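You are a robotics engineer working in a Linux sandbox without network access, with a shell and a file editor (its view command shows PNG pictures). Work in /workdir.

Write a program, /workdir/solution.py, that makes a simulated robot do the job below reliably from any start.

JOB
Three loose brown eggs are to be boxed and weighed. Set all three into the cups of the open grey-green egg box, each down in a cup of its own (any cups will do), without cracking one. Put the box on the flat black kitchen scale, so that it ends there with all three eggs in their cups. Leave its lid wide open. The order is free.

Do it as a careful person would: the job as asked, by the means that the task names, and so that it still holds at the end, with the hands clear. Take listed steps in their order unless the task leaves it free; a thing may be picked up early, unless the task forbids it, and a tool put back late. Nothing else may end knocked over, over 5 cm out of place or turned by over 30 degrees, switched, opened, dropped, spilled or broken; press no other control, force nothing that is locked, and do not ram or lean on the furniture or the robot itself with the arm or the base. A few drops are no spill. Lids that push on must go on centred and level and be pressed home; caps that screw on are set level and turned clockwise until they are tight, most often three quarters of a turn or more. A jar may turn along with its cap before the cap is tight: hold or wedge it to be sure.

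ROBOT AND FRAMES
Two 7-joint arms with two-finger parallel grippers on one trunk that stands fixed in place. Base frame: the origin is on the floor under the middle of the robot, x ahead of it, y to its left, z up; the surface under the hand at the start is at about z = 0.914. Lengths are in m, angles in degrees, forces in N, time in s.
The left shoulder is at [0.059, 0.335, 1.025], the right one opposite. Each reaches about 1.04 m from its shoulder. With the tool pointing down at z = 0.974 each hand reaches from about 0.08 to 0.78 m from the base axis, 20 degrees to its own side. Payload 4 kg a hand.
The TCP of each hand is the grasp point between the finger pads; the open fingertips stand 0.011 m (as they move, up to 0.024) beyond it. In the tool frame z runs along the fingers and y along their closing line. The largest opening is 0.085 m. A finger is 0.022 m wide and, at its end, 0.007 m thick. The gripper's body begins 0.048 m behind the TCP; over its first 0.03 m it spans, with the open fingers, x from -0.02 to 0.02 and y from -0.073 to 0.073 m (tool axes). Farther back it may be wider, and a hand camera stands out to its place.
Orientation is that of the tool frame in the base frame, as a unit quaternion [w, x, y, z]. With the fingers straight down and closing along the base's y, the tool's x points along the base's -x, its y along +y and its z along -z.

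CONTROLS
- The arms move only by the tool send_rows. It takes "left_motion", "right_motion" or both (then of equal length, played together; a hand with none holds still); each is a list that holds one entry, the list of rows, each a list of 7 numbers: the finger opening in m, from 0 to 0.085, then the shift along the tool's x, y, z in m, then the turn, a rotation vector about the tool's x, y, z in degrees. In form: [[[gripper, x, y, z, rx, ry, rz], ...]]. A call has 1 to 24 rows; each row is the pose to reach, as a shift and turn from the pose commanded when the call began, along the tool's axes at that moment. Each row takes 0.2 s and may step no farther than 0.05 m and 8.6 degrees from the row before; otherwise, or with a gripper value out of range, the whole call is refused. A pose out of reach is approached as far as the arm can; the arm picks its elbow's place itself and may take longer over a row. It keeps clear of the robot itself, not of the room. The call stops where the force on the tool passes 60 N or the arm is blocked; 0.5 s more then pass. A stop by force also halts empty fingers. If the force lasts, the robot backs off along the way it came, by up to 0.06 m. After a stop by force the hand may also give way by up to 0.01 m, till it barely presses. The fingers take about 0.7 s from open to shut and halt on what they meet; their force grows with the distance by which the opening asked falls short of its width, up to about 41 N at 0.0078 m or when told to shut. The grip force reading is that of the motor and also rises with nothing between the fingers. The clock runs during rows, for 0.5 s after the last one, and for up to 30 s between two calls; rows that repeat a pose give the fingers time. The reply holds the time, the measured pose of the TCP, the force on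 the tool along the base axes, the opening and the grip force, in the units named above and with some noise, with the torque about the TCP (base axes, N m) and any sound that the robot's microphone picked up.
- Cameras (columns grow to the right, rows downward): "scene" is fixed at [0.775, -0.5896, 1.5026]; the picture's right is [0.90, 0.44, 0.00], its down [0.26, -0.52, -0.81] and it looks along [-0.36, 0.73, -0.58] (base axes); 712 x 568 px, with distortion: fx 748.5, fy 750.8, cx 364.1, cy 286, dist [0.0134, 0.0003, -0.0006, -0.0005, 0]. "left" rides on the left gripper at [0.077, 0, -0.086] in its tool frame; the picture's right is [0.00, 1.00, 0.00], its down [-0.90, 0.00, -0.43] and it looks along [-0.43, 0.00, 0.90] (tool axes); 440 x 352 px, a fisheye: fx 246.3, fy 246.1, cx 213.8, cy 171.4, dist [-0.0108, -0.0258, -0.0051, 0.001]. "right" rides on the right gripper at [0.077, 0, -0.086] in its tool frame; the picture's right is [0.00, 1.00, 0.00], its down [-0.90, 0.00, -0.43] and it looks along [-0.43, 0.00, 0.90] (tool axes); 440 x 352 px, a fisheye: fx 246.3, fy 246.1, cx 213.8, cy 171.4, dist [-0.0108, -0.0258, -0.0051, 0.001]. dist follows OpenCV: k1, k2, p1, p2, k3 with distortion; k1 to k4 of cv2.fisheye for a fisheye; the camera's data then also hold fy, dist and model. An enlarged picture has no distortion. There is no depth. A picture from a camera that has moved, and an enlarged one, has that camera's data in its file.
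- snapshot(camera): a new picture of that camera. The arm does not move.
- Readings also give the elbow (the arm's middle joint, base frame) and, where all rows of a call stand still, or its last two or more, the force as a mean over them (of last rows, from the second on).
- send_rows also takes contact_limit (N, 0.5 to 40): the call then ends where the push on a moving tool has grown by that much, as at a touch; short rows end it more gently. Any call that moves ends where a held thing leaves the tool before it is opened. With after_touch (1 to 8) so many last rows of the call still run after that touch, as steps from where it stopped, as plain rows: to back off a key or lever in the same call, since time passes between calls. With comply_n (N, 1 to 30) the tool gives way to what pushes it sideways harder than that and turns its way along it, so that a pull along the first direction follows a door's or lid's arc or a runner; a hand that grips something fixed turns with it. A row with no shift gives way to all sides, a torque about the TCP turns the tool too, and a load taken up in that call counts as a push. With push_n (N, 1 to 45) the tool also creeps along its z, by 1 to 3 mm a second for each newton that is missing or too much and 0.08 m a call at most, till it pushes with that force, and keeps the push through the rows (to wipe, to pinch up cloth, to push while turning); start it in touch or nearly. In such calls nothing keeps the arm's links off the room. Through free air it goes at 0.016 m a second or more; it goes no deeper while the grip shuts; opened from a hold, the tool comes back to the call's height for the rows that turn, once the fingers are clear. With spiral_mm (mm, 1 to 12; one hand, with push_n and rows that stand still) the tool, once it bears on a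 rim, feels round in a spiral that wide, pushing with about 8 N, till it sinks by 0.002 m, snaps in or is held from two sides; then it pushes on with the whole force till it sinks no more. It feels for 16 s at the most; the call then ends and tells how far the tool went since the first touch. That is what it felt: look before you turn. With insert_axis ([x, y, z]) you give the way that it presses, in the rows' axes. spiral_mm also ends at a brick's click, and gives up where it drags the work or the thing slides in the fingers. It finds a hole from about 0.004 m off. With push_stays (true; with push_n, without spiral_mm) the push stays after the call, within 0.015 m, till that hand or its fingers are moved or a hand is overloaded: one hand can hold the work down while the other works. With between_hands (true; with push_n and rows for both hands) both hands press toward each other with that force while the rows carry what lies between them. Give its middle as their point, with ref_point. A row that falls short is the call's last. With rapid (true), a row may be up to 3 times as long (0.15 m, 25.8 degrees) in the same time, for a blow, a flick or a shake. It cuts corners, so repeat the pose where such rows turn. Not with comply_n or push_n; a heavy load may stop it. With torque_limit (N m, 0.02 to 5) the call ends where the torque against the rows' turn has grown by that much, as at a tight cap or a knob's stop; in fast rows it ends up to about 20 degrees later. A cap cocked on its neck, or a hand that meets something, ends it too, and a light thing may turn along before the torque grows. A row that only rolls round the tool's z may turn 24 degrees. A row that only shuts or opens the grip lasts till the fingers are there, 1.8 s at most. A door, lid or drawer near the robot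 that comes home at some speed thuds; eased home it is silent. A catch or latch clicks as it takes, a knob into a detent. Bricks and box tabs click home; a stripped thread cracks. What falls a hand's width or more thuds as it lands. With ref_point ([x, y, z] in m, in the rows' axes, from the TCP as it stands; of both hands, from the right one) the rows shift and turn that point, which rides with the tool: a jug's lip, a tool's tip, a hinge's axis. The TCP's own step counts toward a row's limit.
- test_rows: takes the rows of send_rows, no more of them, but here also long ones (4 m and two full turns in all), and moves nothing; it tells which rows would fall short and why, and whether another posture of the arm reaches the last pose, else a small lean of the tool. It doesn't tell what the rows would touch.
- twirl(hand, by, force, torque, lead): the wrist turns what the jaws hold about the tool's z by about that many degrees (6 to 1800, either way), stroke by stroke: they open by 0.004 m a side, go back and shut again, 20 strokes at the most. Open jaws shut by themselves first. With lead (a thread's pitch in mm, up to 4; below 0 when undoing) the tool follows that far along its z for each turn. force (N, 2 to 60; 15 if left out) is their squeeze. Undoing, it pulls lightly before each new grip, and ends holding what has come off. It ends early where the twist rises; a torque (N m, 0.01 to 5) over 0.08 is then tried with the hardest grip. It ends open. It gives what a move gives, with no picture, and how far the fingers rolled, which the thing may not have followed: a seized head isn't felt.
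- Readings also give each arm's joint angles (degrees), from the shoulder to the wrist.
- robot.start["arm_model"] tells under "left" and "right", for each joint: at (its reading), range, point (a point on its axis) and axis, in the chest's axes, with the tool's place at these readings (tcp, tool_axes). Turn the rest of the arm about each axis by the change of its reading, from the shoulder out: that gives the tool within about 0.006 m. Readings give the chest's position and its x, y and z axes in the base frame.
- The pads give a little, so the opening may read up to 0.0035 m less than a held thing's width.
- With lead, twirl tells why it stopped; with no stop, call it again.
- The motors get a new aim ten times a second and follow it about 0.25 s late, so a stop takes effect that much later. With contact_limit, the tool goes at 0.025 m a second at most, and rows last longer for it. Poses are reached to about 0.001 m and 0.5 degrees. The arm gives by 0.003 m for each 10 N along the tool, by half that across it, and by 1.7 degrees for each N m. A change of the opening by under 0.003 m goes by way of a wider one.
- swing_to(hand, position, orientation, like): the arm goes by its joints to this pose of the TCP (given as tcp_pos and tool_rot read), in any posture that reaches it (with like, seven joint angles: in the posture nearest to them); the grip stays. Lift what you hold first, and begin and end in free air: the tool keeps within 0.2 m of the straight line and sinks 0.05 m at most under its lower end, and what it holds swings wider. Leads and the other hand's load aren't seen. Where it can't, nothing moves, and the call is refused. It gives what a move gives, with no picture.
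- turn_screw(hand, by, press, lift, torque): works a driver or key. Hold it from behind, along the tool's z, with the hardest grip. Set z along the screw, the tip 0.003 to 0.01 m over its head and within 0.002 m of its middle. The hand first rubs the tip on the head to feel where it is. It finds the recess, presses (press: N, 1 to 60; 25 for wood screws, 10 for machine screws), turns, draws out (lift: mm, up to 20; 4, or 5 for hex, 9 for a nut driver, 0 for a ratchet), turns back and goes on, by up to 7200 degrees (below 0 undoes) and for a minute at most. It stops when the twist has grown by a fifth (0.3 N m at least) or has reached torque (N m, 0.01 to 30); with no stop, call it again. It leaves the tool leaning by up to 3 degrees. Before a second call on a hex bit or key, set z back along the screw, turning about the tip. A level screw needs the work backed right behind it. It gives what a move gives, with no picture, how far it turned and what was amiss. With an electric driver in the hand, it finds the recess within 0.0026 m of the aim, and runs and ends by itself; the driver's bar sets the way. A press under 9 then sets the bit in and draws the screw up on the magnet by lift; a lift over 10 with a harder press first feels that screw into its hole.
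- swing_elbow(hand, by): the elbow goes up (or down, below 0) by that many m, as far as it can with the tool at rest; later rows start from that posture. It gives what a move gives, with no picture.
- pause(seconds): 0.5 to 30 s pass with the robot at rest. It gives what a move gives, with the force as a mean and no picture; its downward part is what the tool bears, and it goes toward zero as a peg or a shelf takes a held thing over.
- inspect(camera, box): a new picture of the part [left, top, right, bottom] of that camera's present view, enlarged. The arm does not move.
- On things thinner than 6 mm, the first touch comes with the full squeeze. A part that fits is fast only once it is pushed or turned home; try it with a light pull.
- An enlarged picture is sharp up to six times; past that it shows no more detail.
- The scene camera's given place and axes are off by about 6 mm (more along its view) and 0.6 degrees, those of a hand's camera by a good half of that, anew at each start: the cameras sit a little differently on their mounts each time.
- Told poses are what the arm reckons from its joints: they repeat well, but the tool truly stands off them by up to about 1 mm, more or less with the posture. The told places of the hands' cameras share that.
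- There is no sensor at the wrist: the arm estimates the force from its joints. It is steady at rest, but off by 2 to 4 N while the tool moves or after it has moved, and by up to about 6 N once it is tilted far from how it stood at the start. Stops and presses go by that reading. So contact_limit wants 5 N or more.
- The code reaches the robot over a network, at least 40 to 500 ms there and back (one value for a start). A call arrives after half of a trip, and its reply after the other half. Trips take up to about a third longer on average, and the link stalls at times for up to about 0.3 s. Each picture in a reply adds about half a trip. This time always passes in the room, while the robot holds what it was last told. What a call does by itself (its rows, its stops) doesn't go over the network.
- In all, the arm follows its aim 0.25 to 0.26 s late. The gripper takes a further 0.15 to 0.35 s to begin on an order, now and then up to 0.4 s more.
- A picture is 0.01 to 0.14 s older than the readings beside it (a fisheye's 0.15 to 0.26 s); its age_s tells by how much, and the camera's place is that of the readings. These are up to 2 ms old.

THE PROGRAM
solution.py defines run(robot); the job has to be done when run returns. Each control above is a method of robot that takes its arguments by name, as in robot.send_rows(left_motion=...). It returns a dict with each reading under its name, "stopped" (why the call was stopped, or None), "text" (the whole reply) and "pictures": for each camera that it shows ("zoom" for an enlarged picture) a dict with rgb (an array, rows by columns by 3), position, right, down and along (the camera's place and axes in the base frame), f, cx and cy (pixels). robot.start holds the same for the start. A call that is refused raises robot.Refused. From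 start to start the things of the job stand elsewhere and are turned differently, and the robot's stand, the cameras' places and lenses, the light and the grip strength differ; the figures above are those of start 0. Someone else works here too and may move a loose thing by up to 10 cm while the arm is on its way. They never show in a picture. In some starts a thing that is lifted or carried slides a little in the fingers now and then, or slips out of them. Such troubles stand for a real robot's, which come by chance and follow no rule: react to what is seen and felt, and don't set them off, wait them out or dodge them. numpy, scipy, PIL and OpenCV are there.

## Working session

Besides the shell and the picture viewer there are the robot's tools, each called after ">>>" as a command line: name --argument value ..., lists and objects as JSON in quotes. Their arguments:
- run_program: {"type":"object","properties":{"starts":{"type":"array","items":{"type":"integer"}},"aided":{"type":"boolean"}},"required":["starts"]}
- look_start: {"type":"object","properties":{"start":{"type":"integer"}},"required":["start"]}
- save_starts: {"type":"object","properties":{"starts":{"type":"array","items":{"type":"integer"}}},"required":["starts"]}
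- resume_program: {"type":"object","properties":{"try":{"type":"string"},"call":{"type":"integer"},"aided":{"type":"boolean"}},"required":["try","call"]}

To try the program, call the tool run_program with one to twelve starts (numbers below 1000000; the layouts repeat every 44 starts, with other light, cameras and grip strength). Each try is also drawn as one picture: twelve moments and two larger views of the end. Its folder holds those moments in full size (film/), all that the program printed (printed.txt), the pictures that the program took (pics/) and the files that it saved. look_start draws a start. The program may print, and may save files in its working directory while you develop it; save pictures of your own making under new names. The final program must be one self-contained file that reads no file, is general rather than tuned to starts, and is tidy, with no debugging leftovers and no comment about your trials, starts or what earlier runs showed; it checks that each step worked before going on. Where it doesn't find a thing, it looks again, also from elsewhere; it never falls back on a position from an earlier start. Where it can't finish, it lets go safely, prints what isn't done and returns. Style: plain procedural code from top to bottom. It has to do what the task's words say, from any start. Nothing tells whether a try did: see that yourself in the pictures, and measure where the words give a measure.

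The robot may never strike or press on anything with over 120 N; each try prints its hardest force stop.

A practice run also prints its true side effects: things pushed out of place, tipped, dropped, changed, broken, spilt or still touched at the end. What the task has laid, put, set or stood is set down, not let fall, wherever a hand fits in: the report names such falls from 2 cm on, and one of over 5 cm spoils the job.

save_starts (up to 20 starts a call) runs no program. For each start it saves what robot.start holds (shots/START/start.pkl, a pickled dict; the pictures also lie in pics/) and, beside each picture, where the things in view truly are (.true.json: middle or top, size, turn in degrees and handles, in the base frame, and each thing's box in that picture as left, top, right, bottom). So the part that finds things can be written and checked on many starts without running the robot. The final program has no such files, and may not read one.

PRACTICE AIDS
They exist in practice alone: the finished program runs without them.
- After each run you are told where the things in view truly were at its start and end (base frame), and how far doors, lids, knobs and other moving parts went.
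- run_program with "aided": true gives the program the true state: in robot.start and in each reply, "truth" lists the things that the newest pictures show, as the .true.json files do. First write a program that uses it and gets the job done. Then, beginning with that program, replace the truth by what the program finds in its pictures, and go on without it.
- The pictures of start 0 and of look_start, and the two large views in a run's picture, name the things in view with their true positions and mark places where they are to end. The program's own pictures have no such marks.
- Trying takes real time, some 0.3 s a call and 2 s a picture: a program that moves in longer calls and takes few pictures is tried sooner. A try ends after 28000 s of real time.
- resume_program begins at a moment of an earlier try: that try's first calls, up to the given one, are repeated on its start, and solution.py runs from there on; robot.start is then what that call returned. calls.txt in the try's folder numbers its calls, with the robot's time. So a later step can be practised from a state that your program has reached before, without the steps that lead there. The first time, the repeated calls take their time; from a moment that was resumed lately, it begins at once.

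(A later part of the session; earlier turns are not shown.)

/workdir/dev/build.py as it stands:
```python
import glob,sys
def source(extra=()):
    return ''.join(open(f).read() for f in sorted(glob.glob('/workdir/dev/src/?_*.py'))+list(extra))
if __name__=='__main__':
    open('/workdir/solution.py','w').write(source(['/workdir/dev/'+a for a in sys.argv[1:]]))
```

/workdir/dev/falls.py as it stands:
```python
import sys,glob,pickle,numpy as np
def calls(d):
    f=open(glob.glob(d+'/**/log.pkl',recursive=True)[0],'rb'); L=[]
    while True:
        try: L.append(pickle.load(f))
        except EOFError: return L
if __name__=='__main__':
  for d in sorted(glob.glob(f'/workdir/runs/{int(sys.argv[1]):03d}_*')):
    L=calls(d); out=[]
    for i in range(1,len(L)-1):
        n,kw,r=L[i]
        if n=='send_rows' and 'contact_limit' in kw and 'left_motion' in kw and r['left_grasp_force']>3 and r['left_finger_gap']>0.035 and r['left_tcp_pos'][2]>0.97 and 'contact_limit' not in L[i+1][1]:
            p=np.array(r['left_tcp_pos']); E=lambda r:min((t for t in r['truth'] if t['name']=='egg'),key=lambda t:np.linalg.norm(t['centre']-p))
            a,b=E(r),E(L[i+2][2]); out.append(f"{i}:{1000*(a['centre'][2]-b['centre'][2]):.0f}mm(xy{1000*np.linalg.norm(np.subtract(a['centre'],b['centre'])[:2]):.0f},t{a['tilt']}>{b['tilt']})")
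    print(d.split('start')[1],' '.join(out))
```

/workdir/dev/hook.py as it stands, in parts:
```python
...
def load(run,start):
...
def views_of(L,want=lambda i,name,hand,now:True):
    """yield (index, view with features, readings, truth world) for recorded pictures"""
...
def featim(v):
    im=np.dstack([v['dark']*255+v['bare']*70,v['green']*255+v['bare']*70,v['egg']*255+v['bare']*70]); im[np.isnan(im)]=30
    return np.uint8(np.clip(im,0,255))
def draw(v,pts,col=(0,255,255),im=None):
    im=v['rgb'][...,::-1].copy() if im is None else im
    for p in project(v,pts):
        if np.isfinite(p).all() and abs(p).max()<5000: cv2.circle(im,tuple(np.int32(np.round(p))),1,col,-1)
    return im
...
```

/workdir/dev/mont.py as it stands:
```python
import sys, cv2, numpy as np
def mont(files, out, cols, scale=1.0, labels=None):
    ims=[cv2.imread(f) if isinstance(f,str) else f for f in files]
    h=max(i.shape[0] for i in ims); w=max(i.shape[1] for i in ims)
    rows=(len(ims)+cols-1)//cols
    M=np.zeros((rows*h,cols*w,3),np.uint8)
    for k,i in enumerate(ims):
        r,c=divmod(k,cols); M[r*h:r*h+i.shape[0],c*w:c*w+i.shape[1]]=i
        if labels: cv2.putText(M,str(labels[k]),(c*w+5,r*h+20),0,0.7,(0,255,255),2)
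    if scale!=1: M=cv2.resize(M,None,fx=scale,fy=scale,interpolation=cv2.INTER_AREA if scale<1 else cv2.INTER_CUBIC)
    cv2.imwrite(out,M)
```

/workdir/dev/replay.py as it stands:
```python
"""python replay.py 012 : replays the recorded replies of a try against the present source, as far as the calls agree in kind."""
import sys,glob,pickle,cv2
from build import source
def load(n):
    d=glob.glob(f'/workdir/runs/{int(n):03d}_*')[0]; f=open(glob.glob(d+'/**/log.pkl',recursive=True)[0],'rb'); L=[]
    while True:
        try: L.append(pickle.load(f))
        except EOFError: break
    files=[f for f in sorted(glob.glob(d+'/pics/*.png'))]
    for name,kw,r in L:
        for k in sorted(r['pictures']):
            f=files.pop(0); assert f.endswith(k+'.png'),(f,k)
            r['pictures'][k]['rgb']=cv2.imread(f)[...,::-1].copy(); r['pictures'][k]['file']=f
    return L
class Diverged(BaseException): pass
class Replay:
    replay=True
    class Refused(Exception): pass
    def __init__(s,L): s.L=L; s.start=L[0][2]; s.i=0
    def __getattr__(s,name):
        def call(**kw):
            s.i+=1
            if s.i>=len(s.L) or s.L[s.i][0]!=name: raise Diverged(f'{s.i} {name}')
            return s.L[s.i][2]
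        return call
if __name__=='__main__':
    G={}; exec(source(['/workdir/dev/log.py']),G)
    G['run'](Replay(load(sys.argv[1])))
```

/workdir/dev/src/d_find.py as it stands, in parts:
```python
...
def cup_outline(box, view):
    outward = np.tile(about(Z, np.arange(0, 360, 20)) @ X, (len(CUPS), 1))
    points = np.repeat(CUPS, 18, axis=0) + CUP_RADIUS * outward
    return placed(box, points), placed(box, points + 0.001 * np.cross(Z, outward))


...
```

>>> run_program --starts '[56,57,58,59,60,61,62,63,64,65,66,67]' --aided true

```text
start 56: the program ran to its end; ended at 329 s after 226 calls; force stops 0; side effects: egg was let fall 2 cm into its place; picture: runs/015_start56/film.png
truly, at the start (base frame, m): egg middle [0.758, -0.014, 0.933], turned -27.0 degrees; egg box middle [0.726, -0.207, 0.943], turned -96.0 degrees; egg middle [0.593, -0.02, 0.941], turned 99.0 degrees; egg middle [0.406, -0.249, 0.933], turned -16.0 degrees; kitchen scale pan top [0.773, 0.18, 0.932], turned -90.0 degrees; tea towel middle [0.499, 0.26, 0.917], its own corners [[0.404, 0.122, 0.915], [0.41, 0.121, 0.917], [0.41, 0.131, 0.918], [0.407, 0.132, 0.919]], 26% lying open; kitchen scale tare button middle [0.669, 0.125, 0.933], slid to -0.0 (shut 0.0, open 0.002)
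truly, at the end (base frame, m): egg middle [0.748, 0.127, 0.963], turned -28.0 degrees; egg box middle [0.771, 0.179, 0.949], turned -88.0 degrees; egg middle [0.744, 0.23, 0.963], turned 121.0 degrees; egg middle [0.793, 0.231, 0.963], turned -178.0 degrees; kitchen scale pan top [0.773, 0.18, 0.932], turned -90.0 degrees; tea towel middle [0.499, 0.26, 0.917], its own corners [[0.404, 0.122, 0.915], [0.41, 0.121, 0.917], [0.41, 0.131, 0.918], [0.407, 0.132, 0.919]], 26% lying open
truly, parts that move: kitchen scale tare button slides from 0 (shut) to 2 (open) mm: -0 at the start, -0 to -0 on the way, -0 at the end; egg box lid turns from 0 (shut) to 150 (open) degrees: 150 at the start, 149.4 to 150 on the way, 150 at the end; dial turns from 0 (shut) to 355 (open) degrees: 0 at the start, 0 to 0 on the way, 0 at the end; tomato ketchup bottle flip lid turns from 0 (shut) to 150 (open) degrees: -0 at the start, -0 to -0 on the way, -0 at the end
The box is on the scale with all three eggs in their cups.

start 57: the program ran to its end; ended at 161 s after 104 calls; force stops 0; side effects: none; picture: runs/015_start57/film.png
truly, at the start (base frame, m): egg middle [0.592, 0.104, 0.933], turned 149.0 degrees; egg box middle [0.595, -0.134, 0.943], turned 129.0 degrees; egg middle [0.388, -0.035, 0.941], turned 94.0 degrees; egg middle [0.365, -0.324, 0.933], turned 130.0 degrees; kitchen scale pan top [0.673, 0.23, 0.932], turned -90.0 degrees; trivet middle [0.44, 0.62, 0.923], turned -90.0 degrees; egg box lid middle [0.507, -0.206, 0.935], turned to 150.0 degrees (shut 0.0, open 150.0); tea towel middle [0.399, 0.31, 0.917], its own corners [[0.304, 0.172, 0.915], [0.31, 0.171, 0.917], [0.31, 0.181, 0.918], [0.307, 0.183, 0.919]], 26% lying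 open; oven glove middle [0.699, 0.471, 0.928], turned 5.0 degrees
truly, at the end (base frame, m): egg middle [0.695, 0.288, 0.963], turned -89.0 degrees; egg box middle [0.677, 0.232, 0.949], turned -135.0 degrees; egg middle [0.624, 0.215, 0.963], turned 125.0 degrees; egg middle [0.661, 0.179, 0.963], turned 113.0 degrees; kitchen scale pan top [0.673, 0.23, 0.932], turned -90.0 degrees; kitchen scale tare button middle [0.569, 0.175, 0.933], slid to -0.0 (shut 0.0, open 0.002); tea towel middle [0.399, 0.31, 0.917], its own corners [[0.304, 0.172, 0.915], [0.31, 0.171, 0.917], [0.31, 0.181, 0.918], [0.307, 0.183, 0.919]], 26% lying open
truly, parts that move: egg box lid turns from 0 (shut) to 150 (open) degrees: 150 at the start, 150 to 150 on the way, 150 at the end; kitchen scale tare button slides from 0 (shut) to 2 (open) mm: -0 at the start, -0 to -0 on the way, -0 at the end; dial turns from 0 (shut) to 355 (open) degrees: 0 at the start, 0 to 0 on the way, 0 at the end; tomato ketchup bottle flip lid turns from 0 (shut) to 150 (open) degrees: -0 at the start, -0 to -0 on the way, -0 at the end
The box is on the scale with all three eggs in their cups.

start 58: the program ran to its end; ended at 241 s after 148 calls; force stops 0; side effects: egg was let fall 2 cm into its place; picture: runs/015_start58/film.png
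truly, at the start (base frame, m): egg middle [0.729, -0.066, 0.941], turned -149.0 degrees; egg box middle [0.571, -0.165, 0.94], turned -75.0 degrees; egg middle [0.347, 0.056, 0.941], turned 88.0 degrees; egg middle [0.438, -0.046, 0.933], turned -39.0 degrees; kitchen scale pan top [0.723, 0.23, 0.932], turned -90.0 degrees; tea towel middle [0.449, 0.31, 0.917], its own corners [[0.354, 0.172, 0.915], [0.36, 0.171, 0.917], [0.36, 0.181, 0.918], [0.357, 0.182, 0.919]], 26% lying open; kitchen scale tare button middle [0.619, 0.175, 0.933], slid to -0.0 (shut 0.0, open 0.002); egg box lid middle [0.681, -0.135, 0.941], turned to 150.0 degrees (shut 0.0, open 150.0)
truly, at the end (base frame, m): egg middle [0.719, 0.287, 0.963], turned 19.0 degrees; egg box middle [0.722, 0.23, 0.949], turned -59.0 degrees; egg middle [0.676, 0.261, 0.963], turned 113.0 degrees; egg middle [0.726, 0.174, 0.962], turned 76.0 degrees; kitchen scale pan top [0.723, 0.23, 0.932], turned -90.0 degrees; tea towel middle [0.449, 0.31, 0.917], its own corners [[0.354, 0.172, 0.915], [0.36, 0.171, 0.917], [0.36, 0.181, 0.918], [0.357, 0.182, 0.919]], 26% lying open; kitchen scale tare button middle [0.619, 0.175, 0.933], slid to -0.0 (shut 0.0, open 0.002)
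truly, parts that move: kitchen scale tare button slides from 0 (shut) to 2 (open) mm: -0 at the start, -0 to -0 on the way, -0 at the end; egg box lid turns from 0 (shut) to 150 (open) degrees: 150 at the start, 150 to 150 on the way, 150 at the end; dial turns from 0 (shut) to 355 (open) degrees: 0 at the start, 0 to 0 on the way, 0 at the end; tomato ketchup bottle flip lid turns from 0 (shut) to 150 (open) degrees: -0 at the start, -0 to -0 on the way, -0 at the end
The box is on the scale with all three eggs in their cups.

start 59: the program ran to its end; ended at 235 s after 131 calls; force stops 0; side effects: none; picture: runs/015_start59/film.png
truly, at the start (base frame, m): egg middle [0.736, 0.168, 0.933], turned -95.0 degrees; egg box middle [0.719, -0.025, 0.943], turned 111.0 degrees; egg middle [0.654, 0.141, 0.941], turned 149.0 degrees; egg middle [0.426, -0.143, 0.933], turned -44.0 degrees; kitchen scale pan top [0.723, 0.28, 0.932], turned -90.0 degrees; egg box lid middle [0.613, -0.066, 0.935], turned to 150.0 degrees (shut 0.0, open 150.0); tea towel middle [0.449, 0.36, 0.917], its own corners [[0.354, 0.222, 0.915], [0.36, 0.221, 0.917], [0.36, 0.231, 0.918], [0.357, 0.233, 0.919]], 26% lying open; kitchen scale tare button middle [0.619, 0.225, 0.933], slid to -0.0 (shut 0.0, open 0.002)
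truly, at the end (base frame, m): egg middle [0.678, 0.304, 0.963], turned -90.0 degrees; egg box middle [0.73, 0.281, 0.949], turned 1.0 degrees; egg middle [0.78, 0.305, 0.965], turned 173.0 degrees; egg middle [0.679, 0.255, 0.962], turned 145.0 degrees; kitchen scale pan top [0.723, 0.28, 0.932], turned -90.0 degrees
truly, parts that move: egg box lid turns from 0 (shut) to 150 (open) degrees: 150 at the start, 150 to 150 on the way, 150 at the end; kitchen scale tare button slides from 0 (shut) to 2 (open) mm: -0 at the start, -0 to -0 on the way, -0 at the end; dial turns from 0 (shut) to 355 (open) degrees: 0 at the start, 0 to 0 on the way, 0 at the end; tomato ketchup bottle flip lid turns from 0 (shut) to 150 (open) degrees: -0 at the start, -0 to -0 on the way, -0 at the end
The box is on the scale with all three eggs in their cups.

start 60: the program ran to its end; ended at 199 s after 108 calls; force stops 0; side effects: none; picture: runs/015_start60/film.png
truly, at the start (base frame, m): egg middle [0.753, 0.063, 0.933], turned 93.0 degrees; egg box middle [0.389, -0.234, 0.943], turned 43.0 degrees; egg middle [0.61, 0.139, 0.941], turned 98.0 degrees; egg middle [0.466, 0.017, 0.933], turned -113.0 degrees; kitchen scale pan top [0.723, 0.28, 0.932], turned -90.0 degrees; egg box lid middle [0.311, -0.152, 0.935], turned to 150.0 degrees (shut 0.0, open 150.0); kitchen scale tare button middle [0.619, 0.225, 0.933], slid to -0.0 (shut 0.0, open 0.002); tea towel middle [0.449, 0.36, 0.917], its own corners [[0.354, 0.222, 0.915], [0.36, 0.221, 0.917], [0.36, 0.231, 0.918], [0.357, 0.232, 0.919]], 26% lying open; kitchen scale middle [0.705, 0.28, 0.923], turned -90.0 degrees; raw chicken nugget middle [0.65, -0.52, 0.933], turned -89.0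 degrees; skimmer middle [0.765, -0.335, 0.923], turned 1.0 degrees; raw chicken nugget middle [0.692, -0.486, 0.933], turned 94.0 degrees
truly, at the end (base frame, m): egg middle [0.74, 0.338, 0.963], turned -76.0 degrees; egg box middle [0.722, 0.285, 0.949], turned -135.0 degrees; egg middle [0.705, 0.232, 0.963], turned 105.0 degrees; egg middle [0.668, 0.265, 0.963], turned 124.0 degrees; kitchen scale pan top [0.723, 0.28, 0.932], turned -90.0 degrees; kitchen scale tare button middle [0.619, 0.225, 0.933], slid to -0.0 (shut 0.0, open 0.002)
truly, parts that move: egg box lid turns from 0 (shut) to 150 (open) degrees: 150 at the start, 150 to 150 on the way, 150 at the end; kitchen scale tare button slides from 0 (shut) to 2 (open) mm: -0 at the start, -0 to -0 on the way, -0 at the end; tomato ketchup bottle flip lid turns from 0 (shut) to 150 (open) degrees: -0 at the start, -0 to -0 on the way, -0 at the end; dial turns from 0 (shut) to 355 (open) degrees: 0 at the start, 0 to 0 on the way, 0 at the end
The box is on the scale with all three eggs in their cups.

start 61: the program ran to its end; ended at 259 s after 142 calls; force stops 0; side effects: none; picture: runs/015_start61/film.png
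truly, at the start (base frame, m): egg middle [0.529, 0.079, 0.933], turned -123.0 degrees; egg box middle [0.571, -0.117, 0.943], turned -143.0 degrees; egg middle [0.381, -0.116, 0.941], turned 96.0 degrees; egg middle [0.534, -0.293, 0.933], turned -71.0 degrees; kitchen scale pan top [0.673, 0.23, 0.932], turned -90.0 degrees; tea towel middle [0.399, 0.31, 0.917], its own corners [[0.304, 0.172, 0.915], [0.31, 0.171, 0.917], [0.31, 0.181, 0.918], [0.307, 0.182, 0.919]], 26% lying open; kitchen scale tare button middle [0.569, 0.175, 0.933], slid to -0.0 (shut 0.0, open 0.002); kitchen scale middle [0.655, 0.23, 0.923], turned -90.0 degrees; egg box lid middle [0.64, -0.207, 0.935], turned to 150.0 degrees (shut 0.0, open 150.0)
truly, at the end (base frame, m): egg middle [0.651, 0.18, 0.962], turned -123.0 degrees; egg box middle [0.677, 0.23, 0.949], turned -90.0 degrees; egg middle [0.701, 0.179, 0.961], turned 19.0 degrees; egg middle [0.653, 0.279, 0.963], turned 121.0 degrees; kitchen scale pan top [0.673, 0.23, 0.932], turned -90.0 degrees; kitchen scale tare button middle [0.569, 0.175, 0.933], slid to -0.0 (shut 0.0, open 0.002); tea towel middle [0.399, 0.31, 0.917], its own corners [[0.304, 0.172, 0.915], [0.31, 0.171, 0.917], [0.31, 0.181, 0.918], [0.307, 0.182, 0.919]], 26% lying open
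truly, parts that move: kitchen scale tare button slides from 0 (shut) to 2 (open) mm: -0 at the start, -0 to -0 on the way, -0 at the end; egg box lid turns from 0 (shut) to 150 (open) degrees: 150 at the start, 150 to 150 on the way, 150 at the end; dial turns from 0 (shut) to 355 (open) degrees: 0 at the start, 0 to 0 on the way, 0 at the end; tomato ketchup bottle flip lid turns from 0 (shut) to 150 (open) degrees: -0 at the start, -0 to -0 on the way, -0 at the end
The box is on the scale with all three eggs in their cups.

start 62: the program ran to its end; ended at 235 s after 146 calls; force stops 0; side effects: none; picture: runs/015_start62/film.png
truly, at the start (base frame, m): egg middle [0.349, 0.013, 0.933], turned 9.0 degrees; egg box middle [0.752, -0.21, 0.943], turned -50.0 degrees; egg middle [0.558, -0.016, 0.941], turned -91.0 degrees; egg middle [0.502, -0.491, 0.933], turned -145.0 degrees; kitchen scale pan top [0.723, 0.23, 0.932], turned -90.0 degrees; kitchen scale tare button middle [0.619, 0.175, 0.933], slid to -0.0 (shut 0.0, open 0.002); tea towel middle [0.449, 0.31, 0.917], its own corners [[0.354, 0.172, 0.915], [0.36, 0.171, 0.917], [0.36, 0.181, 0.918], [0.357, 0.183, 0.919]], 26% lying open; kitchen scale middle [0.705, 0.23, 0.923], turned -90.0 degrees
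truly, at the end (base frame, m): egg middle [0.701, 0.182, 0.963], turned -20.0 degrees; egg box middle [0.725, 0.233, 0.949], turned -89.0 degrees; egg middle [0.699, 0.283, 0.963], turned -58.0 degrees; egg middle [0.749, 0.284, 0.962], turned -178.0 degrees; kitchen scale pan top [0.723, 0.23, 0.932], turned -90.0 degrees; tea towel middle [0.449, 0.31, 0.917], its own corners [[0.354, 0.172, 0.915], [0.36, 0.171, 0.917], [0.36, 0.181, 0.918], [0.357, 0.183, 0.919]], 26% lying open; kitchen scale tare button middle [0.619, 0.175, 0.933], slid to -0.0 (shut 0.0, open 0.002)
truly, parts that move: kitchen scale tare button slides from 0 (shut) to 2 (open) mm: -0 at the start, -0 to -0 on the way, -0 at the end; egg box lid turns from 0 (shut) to 150 (open) degrees: 150 at the start, 149.9 to 150 on the way, 150 at the end; dial turns from 0 (shut) to 355 (open) degrees: 0 at the start, 0 to 0 on the way, 0 at the end; tomato ketchup bottle flip lid turns from 0 (shut) to 150 (open) degrees: -0 at the start, -0 to -0 on the way, -0 at the end
The box is on the scale with all three eggs in their cups.

start 63: the program ran to its end; ended at 193 s after 104 calls; force stops 0; side effects: egg was let fall 2 cm into its place; picture: runs/015_start63/film.png
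truly, at the start (base frame, m): egg middle [0.517, 0.012, 0.933], turned 5.0 degrees; egg box middle [0.705, -0.127, 0.943], turned -59.0 degrees; egg middle [0.345, -0.144, 0.941], turned 177.0 degrees; egg middle [0.649, -0.253, 0.933], turned 38.0 degrees; kitchen scale pan top [0.723, 0.23, 0.932], turned -90.0 degrees; tea towel middle [0.449, 0.31, 0.917], its own corners [[0.354, 0.172, 0.915], [0.36, 0.171, 0.917], [0.36, 0.181, 0.918], [0.357, 0.182, 0.919]], 26% lying open; kitchen scale tare button middle [0.619, 0.175, 0.933], slid to -0.0 (shut 0.0, open 0.002); kitchen scale middle [0.705, 0.23, 0.923], turned -90.0 degrees
truly, at the end (base frame, m): egg middle [0.726, 0.178, 0.963], turned 11.0 degrees; egg box middle [0.722, 0.235, 0.949], turned -62.0 degrees; egg middle [0.676, 0.267, 0.964], turned -152.0 degrees; egg middle [0.72, 0.292, 0.963], turned -91.0 degrees; kitchen scale pan top [0.723, 0.23, 0.932], turned -90.0 degrees; tea towel middle [0.449, 0.31, 0.917], its own corners [[0.354, 0.172, 0.915], [0.36, 0.171, 0.917], [0.36, 0.181, 0.918], [0.357, 0.182, 0.919]], 26% lying open; kitchen scale tare button middle [0.619, 0.175, 0.933], slid to -0.0 (shut 0.0, open 0.002)
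truly, parts that move: kitchen scale tare button slides from 0 (shut) to 2 (open) mm: -0 at the start, -0 to -0 on the way, -0 at the end; egg box lid turns from 0 (shut) to 150 (open) degrees: 150 at the start, 150 to 150 on the way, 150 at the end; tomato ketchup bottle flip lid turns from 0 (shut) to 150 (open) degrees: -0 at the start, -0 to -0 on the way, -0 at the end; dial turns from 0 (shut) to 355 (open) degrees: 0 at the start, 0 to 0 on the way, 0 at the end
The box is on the scale with all three eggs in their cups.

start 64: the program ran to its end; ended at 205 s after 104 calls; force stops 0; side effects: none; picture: runs/015_start64/film.png
truly, at the start (base frame, m): egg middle [0.718, 0.073, 0.933], turned 142.0 degrees; egg box middle [0.645, -0.112, 0.943], turned -117.0 degrees; egg middle [0.371, 0.02, 0.941], turned 88.0 degrees; egg middle [0.516, -0.083, 0.933], turned -44.0 degrees; kitchen scale pan top [0.723, 0.28, 0.932], turned -90.0 degrees; tea towel middle [0.449, 0.36, 0.917], its own corners [[0.354, 0.222, 0.915], [0.36, 0.221, 0.917], [0.36, 0.231, 0.918], [0.357, 0.233, 0.919]], 26% lying open; kitchen scale tare button middle [0.619, 0.225, 0.933], slid to -0.0 (shut 0.0, open 0.002); egg box lid middle [0.746, -0.163, 0.935], turned to 150.0 degrees (shut 0.0, open 150.0); skimmer middle [0.765, -0.335, 0.923], turned 1.0 degrees; raw chicken nugget middle [0.65, -0.52, 0.933], turned -89.0 degrees; raw chicken nugget middle [0.692, -0.486, 0.933], turned 94.0 degrees
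truly, at the end (base frame, m): egg middle [0.697, 0.231, 0.963], turned -30.0 degrees; egg box middle [0.72, 0.283, 0.949], turned -89.0 degrees; egg middle [0.747, 0.232, 0.963], turned 96.0 degrees; egg middle [0.696, 0.334, 0.963], turned 74.0 degrees; kitchen scale pan top [0.723, 0.28, 0.932], turned -90.0 degrees
truly, parts that move: kitchen scale tare button slides from 0 (shut) to 2 (open) mm: -0 at the start, -0 to -0 on the way, -0 at the end; egg box lid turns from 0 (shut) to 150 (open) degrees: 150 at the start, 150 to 150 on the way, 150 at the end; dial turns from 0 (shut) to 355 (open) degrees: 0 at the start, 0 to 0 on the way, 0 at the end; tomato ketchup bottle flip lid turns from 0 (shut) to 150 (open) degrees: -0 at the start, -0 to -0 on the way, -0 at the end
The box is on the scale with all three eggs in their cups.

start 65: the program ran to its end; ended at 197 s after 125 calls; force stops 0; side effects: none; picture: runs/015_start65/film.png
truly, at the start (base frame, m): egg middle [0.444, -0.051, 0.934], turned -48.0 degrees; egg box middle [0.631, -0.235, 0.943], turned 163.0 degrees; egg middle [0.659, -0.1, 0.941], turned 92.0 degrees; egg middle [0.44, -0.451, 0.933], turned 180.0 degrees; kitchen scale pan top [0.773, 0.23, 0.932], turned -90.0 degrees; egg box lid middle [0.598, -0.344, 0.936], turned to 150.0 degrees (shut 0.0, open 150.0); tea towel middle [0.499, 0.31, 0.917], its own corners [[0.404, 0.172, 0.915], [0.41, 0.171, 0.917], [0.41, 0.181, 0.918], [0.407, 0.182, 0.919]], 26% lying open; kitchen scale tare button middle [0.669, 0.175, 0.933], slid to -0.0 (shut 0.0, open 0.002)
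truly, at the end (base frame, m): egg middle [0.738, 0.179, 0.962], turned -39.0 degrees; egg box middle [0.762, 0.23, 0.949], turned -89.0 degrees; egg middle [0.736, 0.281, 0.963], turned 113.0 degrees; egg middle [0.787, 0.282, 0.963], turned -159.0 degrees; kitchen scale pan top [0.773, 0.23, 0.932], turned -90.0 degrees; tea towel middle [0.499, 0.31, 0.917], its own corners [[0.404, 0.172, 0.915], [0.41, 0.171, 0.917], [0.41, 0.181, 0.918], [0.407, 0.182, 0.919]], 26% lying open
truly, parts that move: egg box lid turns from 0 (shut) to 150 (open) degrees: 150 at the start, 150 to 150 on the way, 150 at the end; kitchen scale tare button slides from 0 (shut) to 2 (open) mm: -0 at the start, -0 to -0 on the way, -0 at the end; dial turns from 0 (shut) to 355 (open) degrees: 0 at the start, 0 to 0 on the way, 0 at the end
The box is on the scale with all three eggs in their cups.

start 66: the program ran to its end; ended at 173 s after 103 calls; force stops 0; side effects: none; picture: runs/015_start66/film.png
truly, at the start (base frame, m): egg middle [0.541, -0.118, 0.933], turned -164.0 degrees; egg box middle [0.707, -0.073, 0.943], turned -95.0 degrees; egg middle [0.58, -0.043, 0.941], turned 88.0 degrees; egg middle [0.61, -0.265, 0.933], turned -93.0 degrees; kitchen scale pan top [0.773, 0.18, 0.932], turned -90.0 degrees; tea towel middle [0.499, 0.26, 0.917], its own corners [[0.404, 0.122, 0.915], [0.41, 0.121, 0.917], [0.41, 0.131, 0.918], [0.407, 0.133, 0.919]], 26% lying open; kitchen scale tare button middle [0.669, 0.125, 0.933], slid to -0.0 (shut 0.0, open 0.002)
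truly, at the end (base frame, m): egg middle [0.744, 0.227, 0.963], turned -122.0 degrees; egg box middle [0.77, 0.177, 0.949], turned -89.0 degrees; egg middle [0.795, 0.229, 0.963], turned 109.0 degrees; egg middle [0.746, 0.127, 0.962], turned -173.0 degrees; kitchen scale pan top [0.773, 0.18, 0.932], turned -90.0 degrees; tea towel middle [0.499, 0.26, 0.917], its own corners [[0.404, 0.122, 0.915], [0.41, 0.121, 0.917], [0.41, 0.131, 0.918], [0.407, 0.133, 0.919]], 26% lying open
truly, parts that move: kitchen scale tare button slides from 0 (shut) to 2 (open) mm: -0 at the start, -0 to -0 on the way, -0 at the end; egg box lid turns from 0 (shut) to 150 (open) degrees: 150 at the start, 150 to 150 on the way, 150 at the end
The box is on the scale with all three eggs in their cups.

start 67: the program ran to its end; ended at 229 s after 132 calls; force stops 0; side effects: none; picture: runs/015_start67/film.png
truly, at the start (base frame, m): egg middle [0.457, 0.02, 0.933], turned 65.0 degrees; egg box middle [0.656, -0.093, 0.943], turned -128.0 degrees; egg middle [0.401, -0.177, 0.941], turned -82.0 degrees; egg middle [0.5, -0.491, 0.933], turned 123.0 degrees; kitchen scale pan top [0.773, 0.23, 0.932], turned -90.0 degrees; tea towel middle [0.499, 0.31, 0.917], its own corners [[0.404, 0.172, 0.915], [0.41, 0.171, 0.917], [0.41, 0.181, 0.918], [0.407, 0.182, 0.919]], 26% lying open; kitchen scale tare button middle [0.669, 0.175, 0.933], slid to -0.0 (shut 0.0, open 0.002); kitchen scale middle [0.755, 0.23, 0.923], turned -90.0 degrees; egg box lid middle [0.746, -0.163, 0.935], turned to 150.0 degrees (shut 0.0, open 150.0)
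truly, at the end (base frame, m): egg middle [0.735, 0.195, 0.963], turned -4.0 degrees; egg box middle [0.775, 0.237, 0.949], turned -107.0 degrees; egg middle [0.766, 0.292, 0.964], turned -93.0 degrees; egg middle [0.813, 0.28, 0.963], turned 148.0 degrees; kitchen scale pan top [0.773, 0.23, 0.932], turned -90.0 degrees; tea towel middle [0.499, 0.31, 0.917], its own corners [[0.404, 0.172, 0.915], [0.41, 0.171, 0.917], [0.41, 0.181, 0.918], [0.407, 0.182, 0.919]], 26% lying open
truly, parts that move: kitchen scale tare button slides from 0 (shut) to 2 (open) mm: -0 at the start, -0 to -0 on the way, -0 at the end; egg box lid turns from 0 (shut) to 150 (open) degrees: 150 at the start, 150 to 150 on the way, 150 at the end; dial turns from 0 (shut) to 355 (open) degrees: 0 at the start, 0 to 0 on the way, 0 at the end; left cupboard door turns from 0 (shut) to 108 (open) degrees: 0 at the start, 0 to 0 on the way, 0 at the end
The box is on the scale with all three eggs in their cups.
```

```bash
cd /workdir/dev; python summ.py 15; python falls.py 15; grep -h look_at_box /workdir/runs/015_*/log.txt | awk '{print $5,$6,$7}' | sort | awk '{printf "%s %s %s; ", $1,$2,$3}'
```

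```text
56 |16:Br~4.2 stop |37:Bl2.7 |58:El3.0 |80:Er~1.6 |103:El2.0 |126:Er~1.6 |148:El2.9 survey57 NOPLAN
57 |16:Bl1.3 |37:El1.8 |59:El6.4 |82:El3.1
58 survey36 |36:Bl1.8 |59:El2.5 |81:El2.8 |103:Er~0.8 |125:El2.7
59 |16:Bl4.6 |37:El3.1 |61:El4.0 |83:El~4.1 |107:El2.4
60 |16:Bl1.7 |38:El2.6 |62:El2.5 |86:El2.8
61 |15:Bl3.6 look_at_box-False take_box-None SHORT@20 FREE |26:Bl4.4 |47:El3.5 |69:El3.5 |93:El3.2 look_at_box-False carry_egg-None FREE |120:El4.8
62 |16:Br~4.9 stop |37:Bl1.6 |58:El2.5 |80:El2.4 |102:Er~0.7 |124:El2.9
63 |15:Bl2.8 |36:El1.7 |58:El7.3 |82:El3.0
64 |16:Bl4.5 |37:El2.2 |59:El2.3 |82:El4.1
65 |16:Br~0.9 |37:Bl1.8 |58:El2.2 |80:El3.7 |103:El2.7
66 |16:Bl5.7 |37:El4.7 |59:El2.7 |81:El3.8
67 |16:Bl4.6 |37:El2.3 |60:El3.7 |83:Er~1.0 |108:El2.8
56 72:23mm(xy2,t4>10) 118:15mm(xy3,t176>169) 163:15mm(xy3,t176>171)
57 51:15mm(xy2,t178>171) 74:16mm(xy1,t167>167) 96:16mm(xy1,t4>7)
58 73:17mm(xy2,t169>156) 95:21mm(xy1,t5>3) 140:14mm(xy2,t178>172)
59 52:14mm(xy2,t170>160) 75:15mm(xy2,t12>18) 123:11mm(xy2,t176>168)
60 53:14mm(xy4,t174>175) 77:12mm(xy3,t170>167) 100:18mm(xy1,t1>13)
61 61:13mm(xy1,t152>158) 85:12mm(xy2,t179>172) 134:15mm(xy1,t153>155)
62 72:12mm(xy1,t169>161) 94:16mm(xy1,t1>10) 138:15mm(xy2,t166>156)
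63 50:15mm(xy2,t177>172) 74:24mm(xy1,t13>14) 96:13mm(xy0,t1>2)
64 51:13mm(xy3,t175>171) 74:12mm(xy1,t178>174) 96:18mm(xy1,t7>11)
65 72:16mm(xy1,t166>164) 95:14mm(xy3,t172>166) 117:18mm(xy3,t2>14)
66 51:12mm(xy2,t155>163) 73:15mm(xy4,t167>162) 95:19mm(xy3,t4>14)
67 52:13mm(xy2,t179>173) 75:19mm(xy0,t3>6) 124:12mm(xy2,t175>172)
False m0.16 s0.69; False m0.27 s0.95; True m0.48 s1.06; True m0.50 s0.95; True m0.52 s1.13; True m0.58 s0.87; True m0.58 s1.01; True m0.61 s0.94; True m0.61 s1.05; True m0.63 s1.04; True m0.64 s1.10; True m0.65 s0.80; True m0.65 s1.00; True m0.67 s1.08; True m0.69 s0.99; True m0.69 s1.03; True m0.69 s1.04; True m0.69 s1.12; True m0.70 s0.82; True m0.70 s1.14; True m0.72 s1.01; True m0.72 s1.05; True m0.72 s1.12; True m0.72 s1.12; True m0.73 s0.73; True m0.73 s0.85; True m0.73 s1.07; True m0.73 s1.11; True m0.74 s1.05; True m0.74 s1.08; True m0.74 s1.13; True m0.74 s1.14; True m0.75 s0.82; True m0.75 s0.95; True m0.75 s0.96; True m0.75 s1.03; True m0.75 s1.03; True m0.75 s1.09; True m0.75 s1.09; True m0.76 s0.90; True m0.76 s1.09; True m0.76 s1.10; True m0.76 s1.13; True m0.78 s0.87; True m0.78 s0.91; True m0.79 s0.93; True m0.79 s0.98; True m0.80 s1.10; True m0.81 s0.71; True m0.82 s0.95; True m0.84 s0.89; True m0.85 s0.92; True m0.86 s0.94; 
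```

```bash
cd /workdir/runs; tail -22 015_start56/log.txt | cut -c1-220; echo; head -8 015_start58/log.txt | cut -c1-200; echo;  grep -n -B8 -A22 "look_at_box.*False" 015_start61/log.txt | cut -c1-220
```

```text
[152 258s] look_at_egg (0s) [0.477, -0.02, 0.935] ax[0.7, -0.7, -0.2] m0.95 err[-2, 1, 0] 15d
[155 265s] lower (0s) True off [-0.8, -0.1, -0.2] gap 59.1 F 0.1 w [1.0, 0.0, -0.7]
[157 268s] grip_egg (0s) True gap 40.3 F 11.9 w [1.4, 0.0, -0.7]
[158 269s] take_egg (0s) egg left final=True cost 0.8 grip [0.47, -0.02, 0.95, 26.0, -24.9, 316.24] place [0.78, 0.22, 0.99, 35.96, 22.0, 211.45] cup 3
[160 274s] look_at_held_egg (0s) True [0.793, 0.228, 1.043] ax[0.0, -0.0, -1.0] m0.00 err[0, 0, 1] 3d in hand [2.3, 0.2, 14.6] gap 40.3 F 11.7 w [0.5, 0.1, -1.3]
[160 274s] look_at_box (0s) True m0.78 s0.87
[160 274s] carry_egg (0s) ([0.785, 0.223, 0.993, 35.555, 21.579, 211.255], np.int64(3)) box [0.771, 0.179, 0.935] y-89 t-0 m0.78 err[0, 0, 3] y-1 t-0
[163 279s] lower (0s) True off [0.2, 0.1, 0.2] gap 40.3 F 11.9 w [1.5, 1.1, 0.6]
[165 282s] set_egg_down (0s) True
[222 328s] survey (9s) None 
     scale [0.76, 0.179, 0.914] y-0 m0.47 err[5, -1, 0]
     box [0.771, 0.176, 0.935] y-89 t-0 m0.51 err[0, -3, 3] y-1 t-0
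     egg [0.748, 0.124, 0.974] ax[-0.0, 0.0, -1.0] m0.51 err[0, -3, 5] 12d cup 2
     egg [0.84, 0.23, 0.936] ax[0.3, -1.0, -0.1] m0.41 err[48, -6, -28] 75d cup None
     egg [0.78, 0.226, 0.935] ax[0.9, 0.3, -0.2] m0.53 err[-7, -3, -29] 77d cup 3
[222 328s] next_plan (0s) None
[226 328s] survey (1s) None 
     scale [0.76, 0.179, 0.914] y-0 m0.47 err[5, -1, 0]
     box [0.771, 0.176, 0.935] y-89 t-0 m0.48 err[0, -3, 3] y-1 t-0
     egg [0.745, 0.227, 0.967] ax[-0.0, -0.0, -1.0] m0.45 err[1, -3, -1] 8d cup 0
     egg [0.748, 0.124, 0.974] ax[-0.0, 0.0, -1.0] m0.50 err[0, -3, 5] 12d cup 2
     egg [0.795, 0.229, 0.971] ax[-0.0, 0.0, -1.0] m0.46 err[2, -2, 2] 8d cup 3

[36 38s] survey (6s) None 
     scale [0.702, 0.231, 0.914] y-0 m0.46 err[-3, 1, 0]
     box [0.562, -0.168, 0.917] y-75 t12 m0.75 err[-5, -2, 2] y-0 t1
     egg [0.432, -0.051, 0.932] ax[0.8, 0.6, -0.2] m0.93 err[-2, -2, -2] 13d cup None
     egg [0.346, 0.055, 0.935] ax[-0.0, -0.0, 1.0] m0.87 err[-1, -1, 0] 1d cup None
     egg [0.73, -0.068, 0.934] ax[-0.1, -0.1, 1.0] m0.69 err[0, -3, -2] 11d cup None
[36 38s] next_plan (0s) box left final=True cost 1.8 grip [0.57, -0.16, 0.96, -4.58, -26.65, 107.41] place [0.72, 0.24, 0.98, 3.91, -25.59, 122.13] cup None
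[39 44s] look_at_box (0s) True m0.76 s1.13

1-[15 14s] survey (3s) None 
2-     scale [0.661, 0.231, 0.914] y-0 m0.52 err[6, 1, 0]
3-     box [0.566, -0.114, 0.914] y-143 t16 m0.69 err[-1, -2, -2] y0 t-0
4-     egg [0.379, -0.119, 0.936] ax[-0.0, 0.0, 1.0] m0.96 err[-2, -2, 1] 2d cup None
5-     egg [0.533, 0.073, 0.934] ax[-0.6, 0.8, -0.2] m0.89 err[1, -2, 0] 19d cup None
6-     egg [0.53, -0.296, 0.934] ax[1.0, 0.1, -0.2] m0.90 err[2, -3, 0] 13d cup None
7-[15 14s] next_plan (0s) box left final=True cost 3.6 grip [0.56, -0.15, 0.96, 4.87, -6.35, 127.46] place [0.7, 0.2, 0.97, 13.52, -3.62, 165.0] cup None
8:[18 28s] look_at_box (0s) False m0.16 s0.69
9-[18 28s] take_box (0s) None
10-     [0.566, -0.114, 0.914] y-143 t16 m0.69 err[-11, 53, -2] y-18 t-0 gap 85.3 F 0.1 w [-1.6, 0.7, 0.3]
11-[20 32s] drive (0s) short [-0.001, 0.002, -0.01, 0.158, -0.467, -0.051]
12-[20 32s] free_hand (0s) !!
13-[26 38s] survey (1s) None 
14-     scale [0.661, 0.231, 0.914] y-0 m0.52 err[6, 1, 0]
15-     box [0.575, -0.169, 0.914] y-125 t16 m0.71 err[-1, -1, -2] y-0 t0
16-     egg [0.379, -0.119, 0.936] ax[-0.0, 0.0, 1.0] m0.96 err[-2, -2, 1] 2d cup None
17-     egg [0.533, 0.073, 0.934] ax[-0.6, 0.8, -0.2] m0.89 err[1, -2, 0] 19d cup None
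18-     egg [0.53, -0.296, 0.934] ax[1.0, 0.1, -0.2] m0.90 err[2, -3, 0] 13d cup None
19-[26 38s] next_plan (0s) box left final=True cost 4.4 grip [0.61, -0.17, 0.96, 13.09, -9.21, 144.88] place [0.7, 0.26, 0.97, 22.0, -0.0, 180.0] cup None
20-[29 47s] look_at_box (0s) True m0.80 s1.10
21-[32 54s] lower (0s) True off [0.2, -0.0, -0.3] gap 28.4 F 0.1 w [-0.5, -1.0, 0.0]
22-[34 57s] take_box (0s) box left final=True cost 2.8 grip [0.61, -0.16, 0.96, 13.07, -9.24, 144.74] place [0.7, 0.26, 0.97, 22.0, -0.0, 180.0] cup None
23-     [0.576, -0.168, 0.914] y-125 t16 m0.80 err[0, 1, -39] y-0 t2 gap 17.3 F 38.9 w [-2.6, 0.0, -1.0]
24-[36 62s] carry_box (0s) [0.704, 0.256, 0.972, 20.174, 0.1, 180.27] [0.68, 0.231, 0.973] y-90 t8 m0.00 err[-1, 0, 0] y0 t0
25-[39 67s] lower (0s) True off [-0.4, -0.6, 2.8] gap 17.3 F 38.8 w [-2.5, -0.4, 3.3]
26-[41 71s] set_box_down (0s) True
27-[47 78s] survey (1s) None 
28-     scale [0.661, 0.231, 0.914] y-0 m0.52 err[6, 1, 0]
29-     box [0.675, 0.228, 0.932] y-90 t16 m0.61 err[-2, -2, -2] y0 t0
30-     egg [0.379, -0.119, 0.936] ax[-0.0, 0.0, 1.0] m0.96 err[-2, -2, 1] 2d cup None
--
63-     egg [0.649, 0.176, 0.969] ax[0.0, 0.0, -1.0] m0.88 err[-2, -4, 1] 22d cup 2
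64-     egg [0.379, -0.119, 0.936] ax[-0.0, 0.0, 1.0] m0.96 err[-2, -2, 1] 2d cup None
65-[93 166s] next_plan (0s) egg left final=True cost 3.2 grip [0.38, -0.12, 0.95, 8.95, -4.47, 147.2] place [0.7, 0.28, 0.99, 8.48, 0.06, 180.39] cup 3
66-[96 175s] look_at_egg (0s) [0.381, -0.116, 0.936] ax[0.0, -0.0, 1.0] m0.95 err[0, 0, 1] 0d
67-[99 182s] lower (0s) True off [0.4, 0.3, -0.3] gap 59.9 F 0.1 w [-0.7, -1.4, 0.1]
68-[101 185s] grip_egg (0s) True gap 40.8 F 14.1 w [-0.2, -0.8, 0.2]
69-[102 186s] take_egg (0s) egg left final=True cost 1.5 grip [0.38, -0.12, 0.95, 9.19, -3.95, 142.14] place [0.7, 0.23, 0.99, 9.94, 0.07, 180.39] cup 4
70-[104 191s] look_at_held_egg (0s) True [0.7, 0.226, 1.037] ax[-0.1, 0.0, 1.0] m0.00 err[0, 1, 0] 5d in hand [-2.9, 0.4, 13.7] gap 40.8 F 13.7 w [-0.9, 0.0, -0.7]
71:[104 191s] look_at_box (0s) False m0.27 s0.95
72-[104 191s] carry_egg (0s) None box [0.676, 0.227, 0.932] y-90 t-0 m0.64 err[0, -3, 0] y0 t-0
73-[107 198s] look_at_held_egg (0s) True [0.45, -0.047, 0.966] ax[-0.1, 0.0, 1.0] m0.00 err[0, 0, 0] 2d in hand [-3.1, 0.3, 14.1] gap 40.8 F 14.0 w [-1.6, -0.7, -2.6]
74-[107 198s] carry_egg (0s) ([0.451, -0.047, 0.95, 9.984, -0.574, 162.141], None) box [0.676, 0.227, 0.932] y-90 t-0 m0.64 err[0, -3, 0] y0 t-0
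75-[110 203s] lower (0s) True off [-0.1, -0.4, 0.1] gap 40.8 F 13.8 w [0.0, -0.2, 0.8]
76-[112 206s] set_egg_down (0s) True
77-[112 206s] free_hand (0s) !!
78-[120 212s] survey (3s) None 
79-     scale [0.661, 0.231, 0.914] y-0 m0.52 err[6, 1, 0]
80-     box [0.676, 0.227, 0.932] y-90 t-0 m0.63 err[0, -3, 0] y0 t-0
81-     egg [0.653, 0.277, 0.97] ax[-0.1, 0.0, -1.0] m0.92 err[-1, -2, 1] 6d cup 0
82-     egg [0.649, 0.176, 0.969] ax[0.0, 0.0, -1.0] m0.86 err[-2, -4, 1] 22d cup 2
83-     egg [0.427, -0.019, 0.934] ax[-0.3, 0.9, -0.1] m0.94 err[1, -2, 1] 7d cup None
84-[120 212s] next_plan (0s) egg left final=True cost 4.8 grip [0.43, -0.02, 0.95, 3.74, 19.65, 111.79] place [0.69, 0.18, 0.99, 43.63, 0.31, 180.41] cup 5
85-[123 224s] look_at_egg (0s) [0.426, -0.018, 0.934] ax[-0.4, 0.9, -0.1] m0.96 err[0, -1, 0] 8d
86-[126 231s] lower (0s) True off [0.6, 0.0, 0.2] gap 59.1 F 0.1 w [-1.2, -0.6, 0.9]
87-[128 234s] grip_egg (0s) True gap 41.3 F 15.5 w [-1.1, -0.4, 0.5]
88-[129 236s] take_egg (0s) egg left final=True cost 3.1 grip [0.42, -0.02, 0.95, 3.26, 19.73, 113.23] place [0.69, 0.18, 0.99, 43.46, 0.31, 180.41] cup 5
89-[131 240s] look_at_held_egg (0s) True [0.704, 0.177, 1.041] ax[-0.4, 0.0, -0.9] m0.00 err[0, 0, 1] 28d in hand [1.3, 0.4, 13.4] gap 41.3 F 15.6 w [-2.3, -0.1, -0.5]
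90-[131 240s] look_at_box (0s) True m0.73 s0.85
91-[131 240s] carry_egg (0s) ([0.694, 0.179, 0.99, 43.071, 0.067, 180.09], np.int64(5)) box [0.676, 0.229, 0.932] y-90 t-0 m0.73 err[0, -1, 0] y0 t-0
92-[134 246s] lower (0s) True off [0.0, -0.8, 1.0] gap 41.3 F 15.8 w [-1.0, -0.1, -1.3]
93-[136 250s] set_egg_down (0s) True
```

```bash
cd /workdir/dev; python - <<'E'
import falls,glob,numpy as np
for d in sorted(glob.glob('/workdir/runs/015_*')):
    L=falls.calls(d); out=[]; seq=[]
    for n,kw,r in L:
        if n!='send_rows': continue
        h='left' if 'left_motion' in kw else 'right'; rows=kw[h+'_motion'][0]
        if len(rows)==1 and rows[0][0]<0.047 and 'contact_limit' not in kw and rows[0][0]!=0.028: seq.append(f"{1000*rows[0][0]:.1f}>{1000*r[h+'_finger_gap']:.1f}:{r[h+'_grasp_force']}")
        elif seq: out.append(' '.join(seq)); seq=[]
    print(d[-2:],' | '.join(out))
E
cat > v56.py <<'E'
import hook
from hook import *
L=load(15,56); ims=[]
for i,v,now,w in views_of(L,lambda i,n,h,now:i in (168,169,170,171,223,224,225,226)):
    print(i,L[i][0],v['hand'],v['rgb'].shape)
    im=cv2.resize(v['rgb'][...,::-1],(440,400)); ft=cv2.resize(featim(v),(440,400)); ims.append(np.vstack([im,ft]))
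L=load(15,61)
for i,v,now,w in views_of(L,lambda i,n,h,now:i==104):
    im=draw(v,cup_outline(w['box'],v)[0]); ims.append(np.vstack([cv2.resize(im,(440,400)),cv2.resize(featim(v),(440,400))]))
cv2.imwrite('a.png',np.hstack(ims[-4:]))
E
OMP_NUM_THREADS=1 python v56.py
```

```text
56 0.0>16.0:42.9 | 0.0>16.5:42.4 | 40.5>40.9:1.6 37.4>40.9:17.7 | 40.4>40.9:0.0 37.3>40.9:16.6 | 40.4>40.9:1.6 37.3>40.9:17.1 | 40.4>40.3:0.1 37.3>40.3:12.3 | 40.4>40.3:1.0 37.3>40.3:11.9
57 0.0>17.5:35.5 | 40.4>40.8:0.0 37.3>40.8:9.3 | 41.1>41.6:0.2 38.0>41.6:10.9 | 40.4>40.8:0.8 37.3>40.8:11.6
58 0.0>15.2:44.8 | 40.4>40.3:0.3 37.3>40.3:12.6 | 40.5>41.4:4.0 37.4>41.4:18.6 | 40.4>40.7:1.3 37.3>40.7:13.1 | 40.4>41.0:2.0 37.3>41.0:18.6
59 0.0>19.2:23.0 | 40.4>40.3:0.3 37.3>40.3:4.9 | 40.4>41.3:1.5 37.3>41.3:7.8 | 40.4>40.8:0.7 37.3>40.8:7.2 | 40.4>40.8:1.0 37.3>40.8:7.6
60 0.0>17.9:28.1 | 40.4>40.3:0.7 37.3>40.3:8.9 | 40.4>40.8:0.1 37.3>40.8:9.0 | 40.5>40.3:0.1 37.4>40.0:6.3
61 0.0>18.1:39.0 | 40.4>41.3:0.6 37.3>41.3:18.1 | 40.4>40.8:1.8 37.3>40.8:15.0 | 40.4>40.8:0.1 37.3>40.8:14.1 | 40.4>40.8:1.5 37.3>41.3:15.5
62 0.0>18.0:36.6 | 0.0>17.6:36.3 | 40.4>41.0:1.9 37.3>41.0:11.8 | 40.4>40.7:1.5 37.3>40.7:7.7 | 40.4>40.3:0.3 37.3>40.3:7.5 | 40.4>40.3:0.2 37.3>40.3:6.9
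63 0.0>17.2:22.7 | 40.4>40.8:1.0 37.3>40.8:9.3 | 40.4>40.8:0.0 37.3>40.3:7.8 | 37.3>40.3:8.1 | 40.5>42.1:2.2 37.4>42.1:12.0
64 0.0>18.1:39.5 | 40.4>40.5:0.1 37.3>40.5:7.9 | 40.4>40.5:0.5 37.3>40.5:12.1 | 40.5>41.6:3.2 37.4>41.6:12.9
65 0.0>18.4:22.8 | 0.0>18.4:22.8 | 40.4>40.5:0.1 37.3>40.1:4.7 | 40.8>41.1:0.1 37.7>40.5:5.8 | 40.4>41.1:2.0 37.3>41.1:8.0
66 0.0>18.9:21.2 | 40.4>41.3:0.7 37.3>41.3:10.5 | 40.4>39.9:0.0 37.3>39.5:7.7 | 40.4>40.9:0.9 37.3>40.9:9.3
67 0.0>18.5:25.3 | 40.4>40.8:1.4 37.3>40.8:8.1 | 40.5>41.6:1.1 37.4>41.6:9.8 | 40.4>40.4:0.0 37.3>39.6:4.1 34.2>39.6:13.5 | 40.4>40.4:0.0 37.3>40.4:7.2 | 37.3>40.4:7.5
170 snapshot left (352, 440, 3)
171 snapshot right (352, 440, 3)
223 snapshot left (352, 440, 3)
224 snapshot right (352, 440, 3)
225 inspect left (440, 440, 3)
226 inspect right (440, 440, 3)
```

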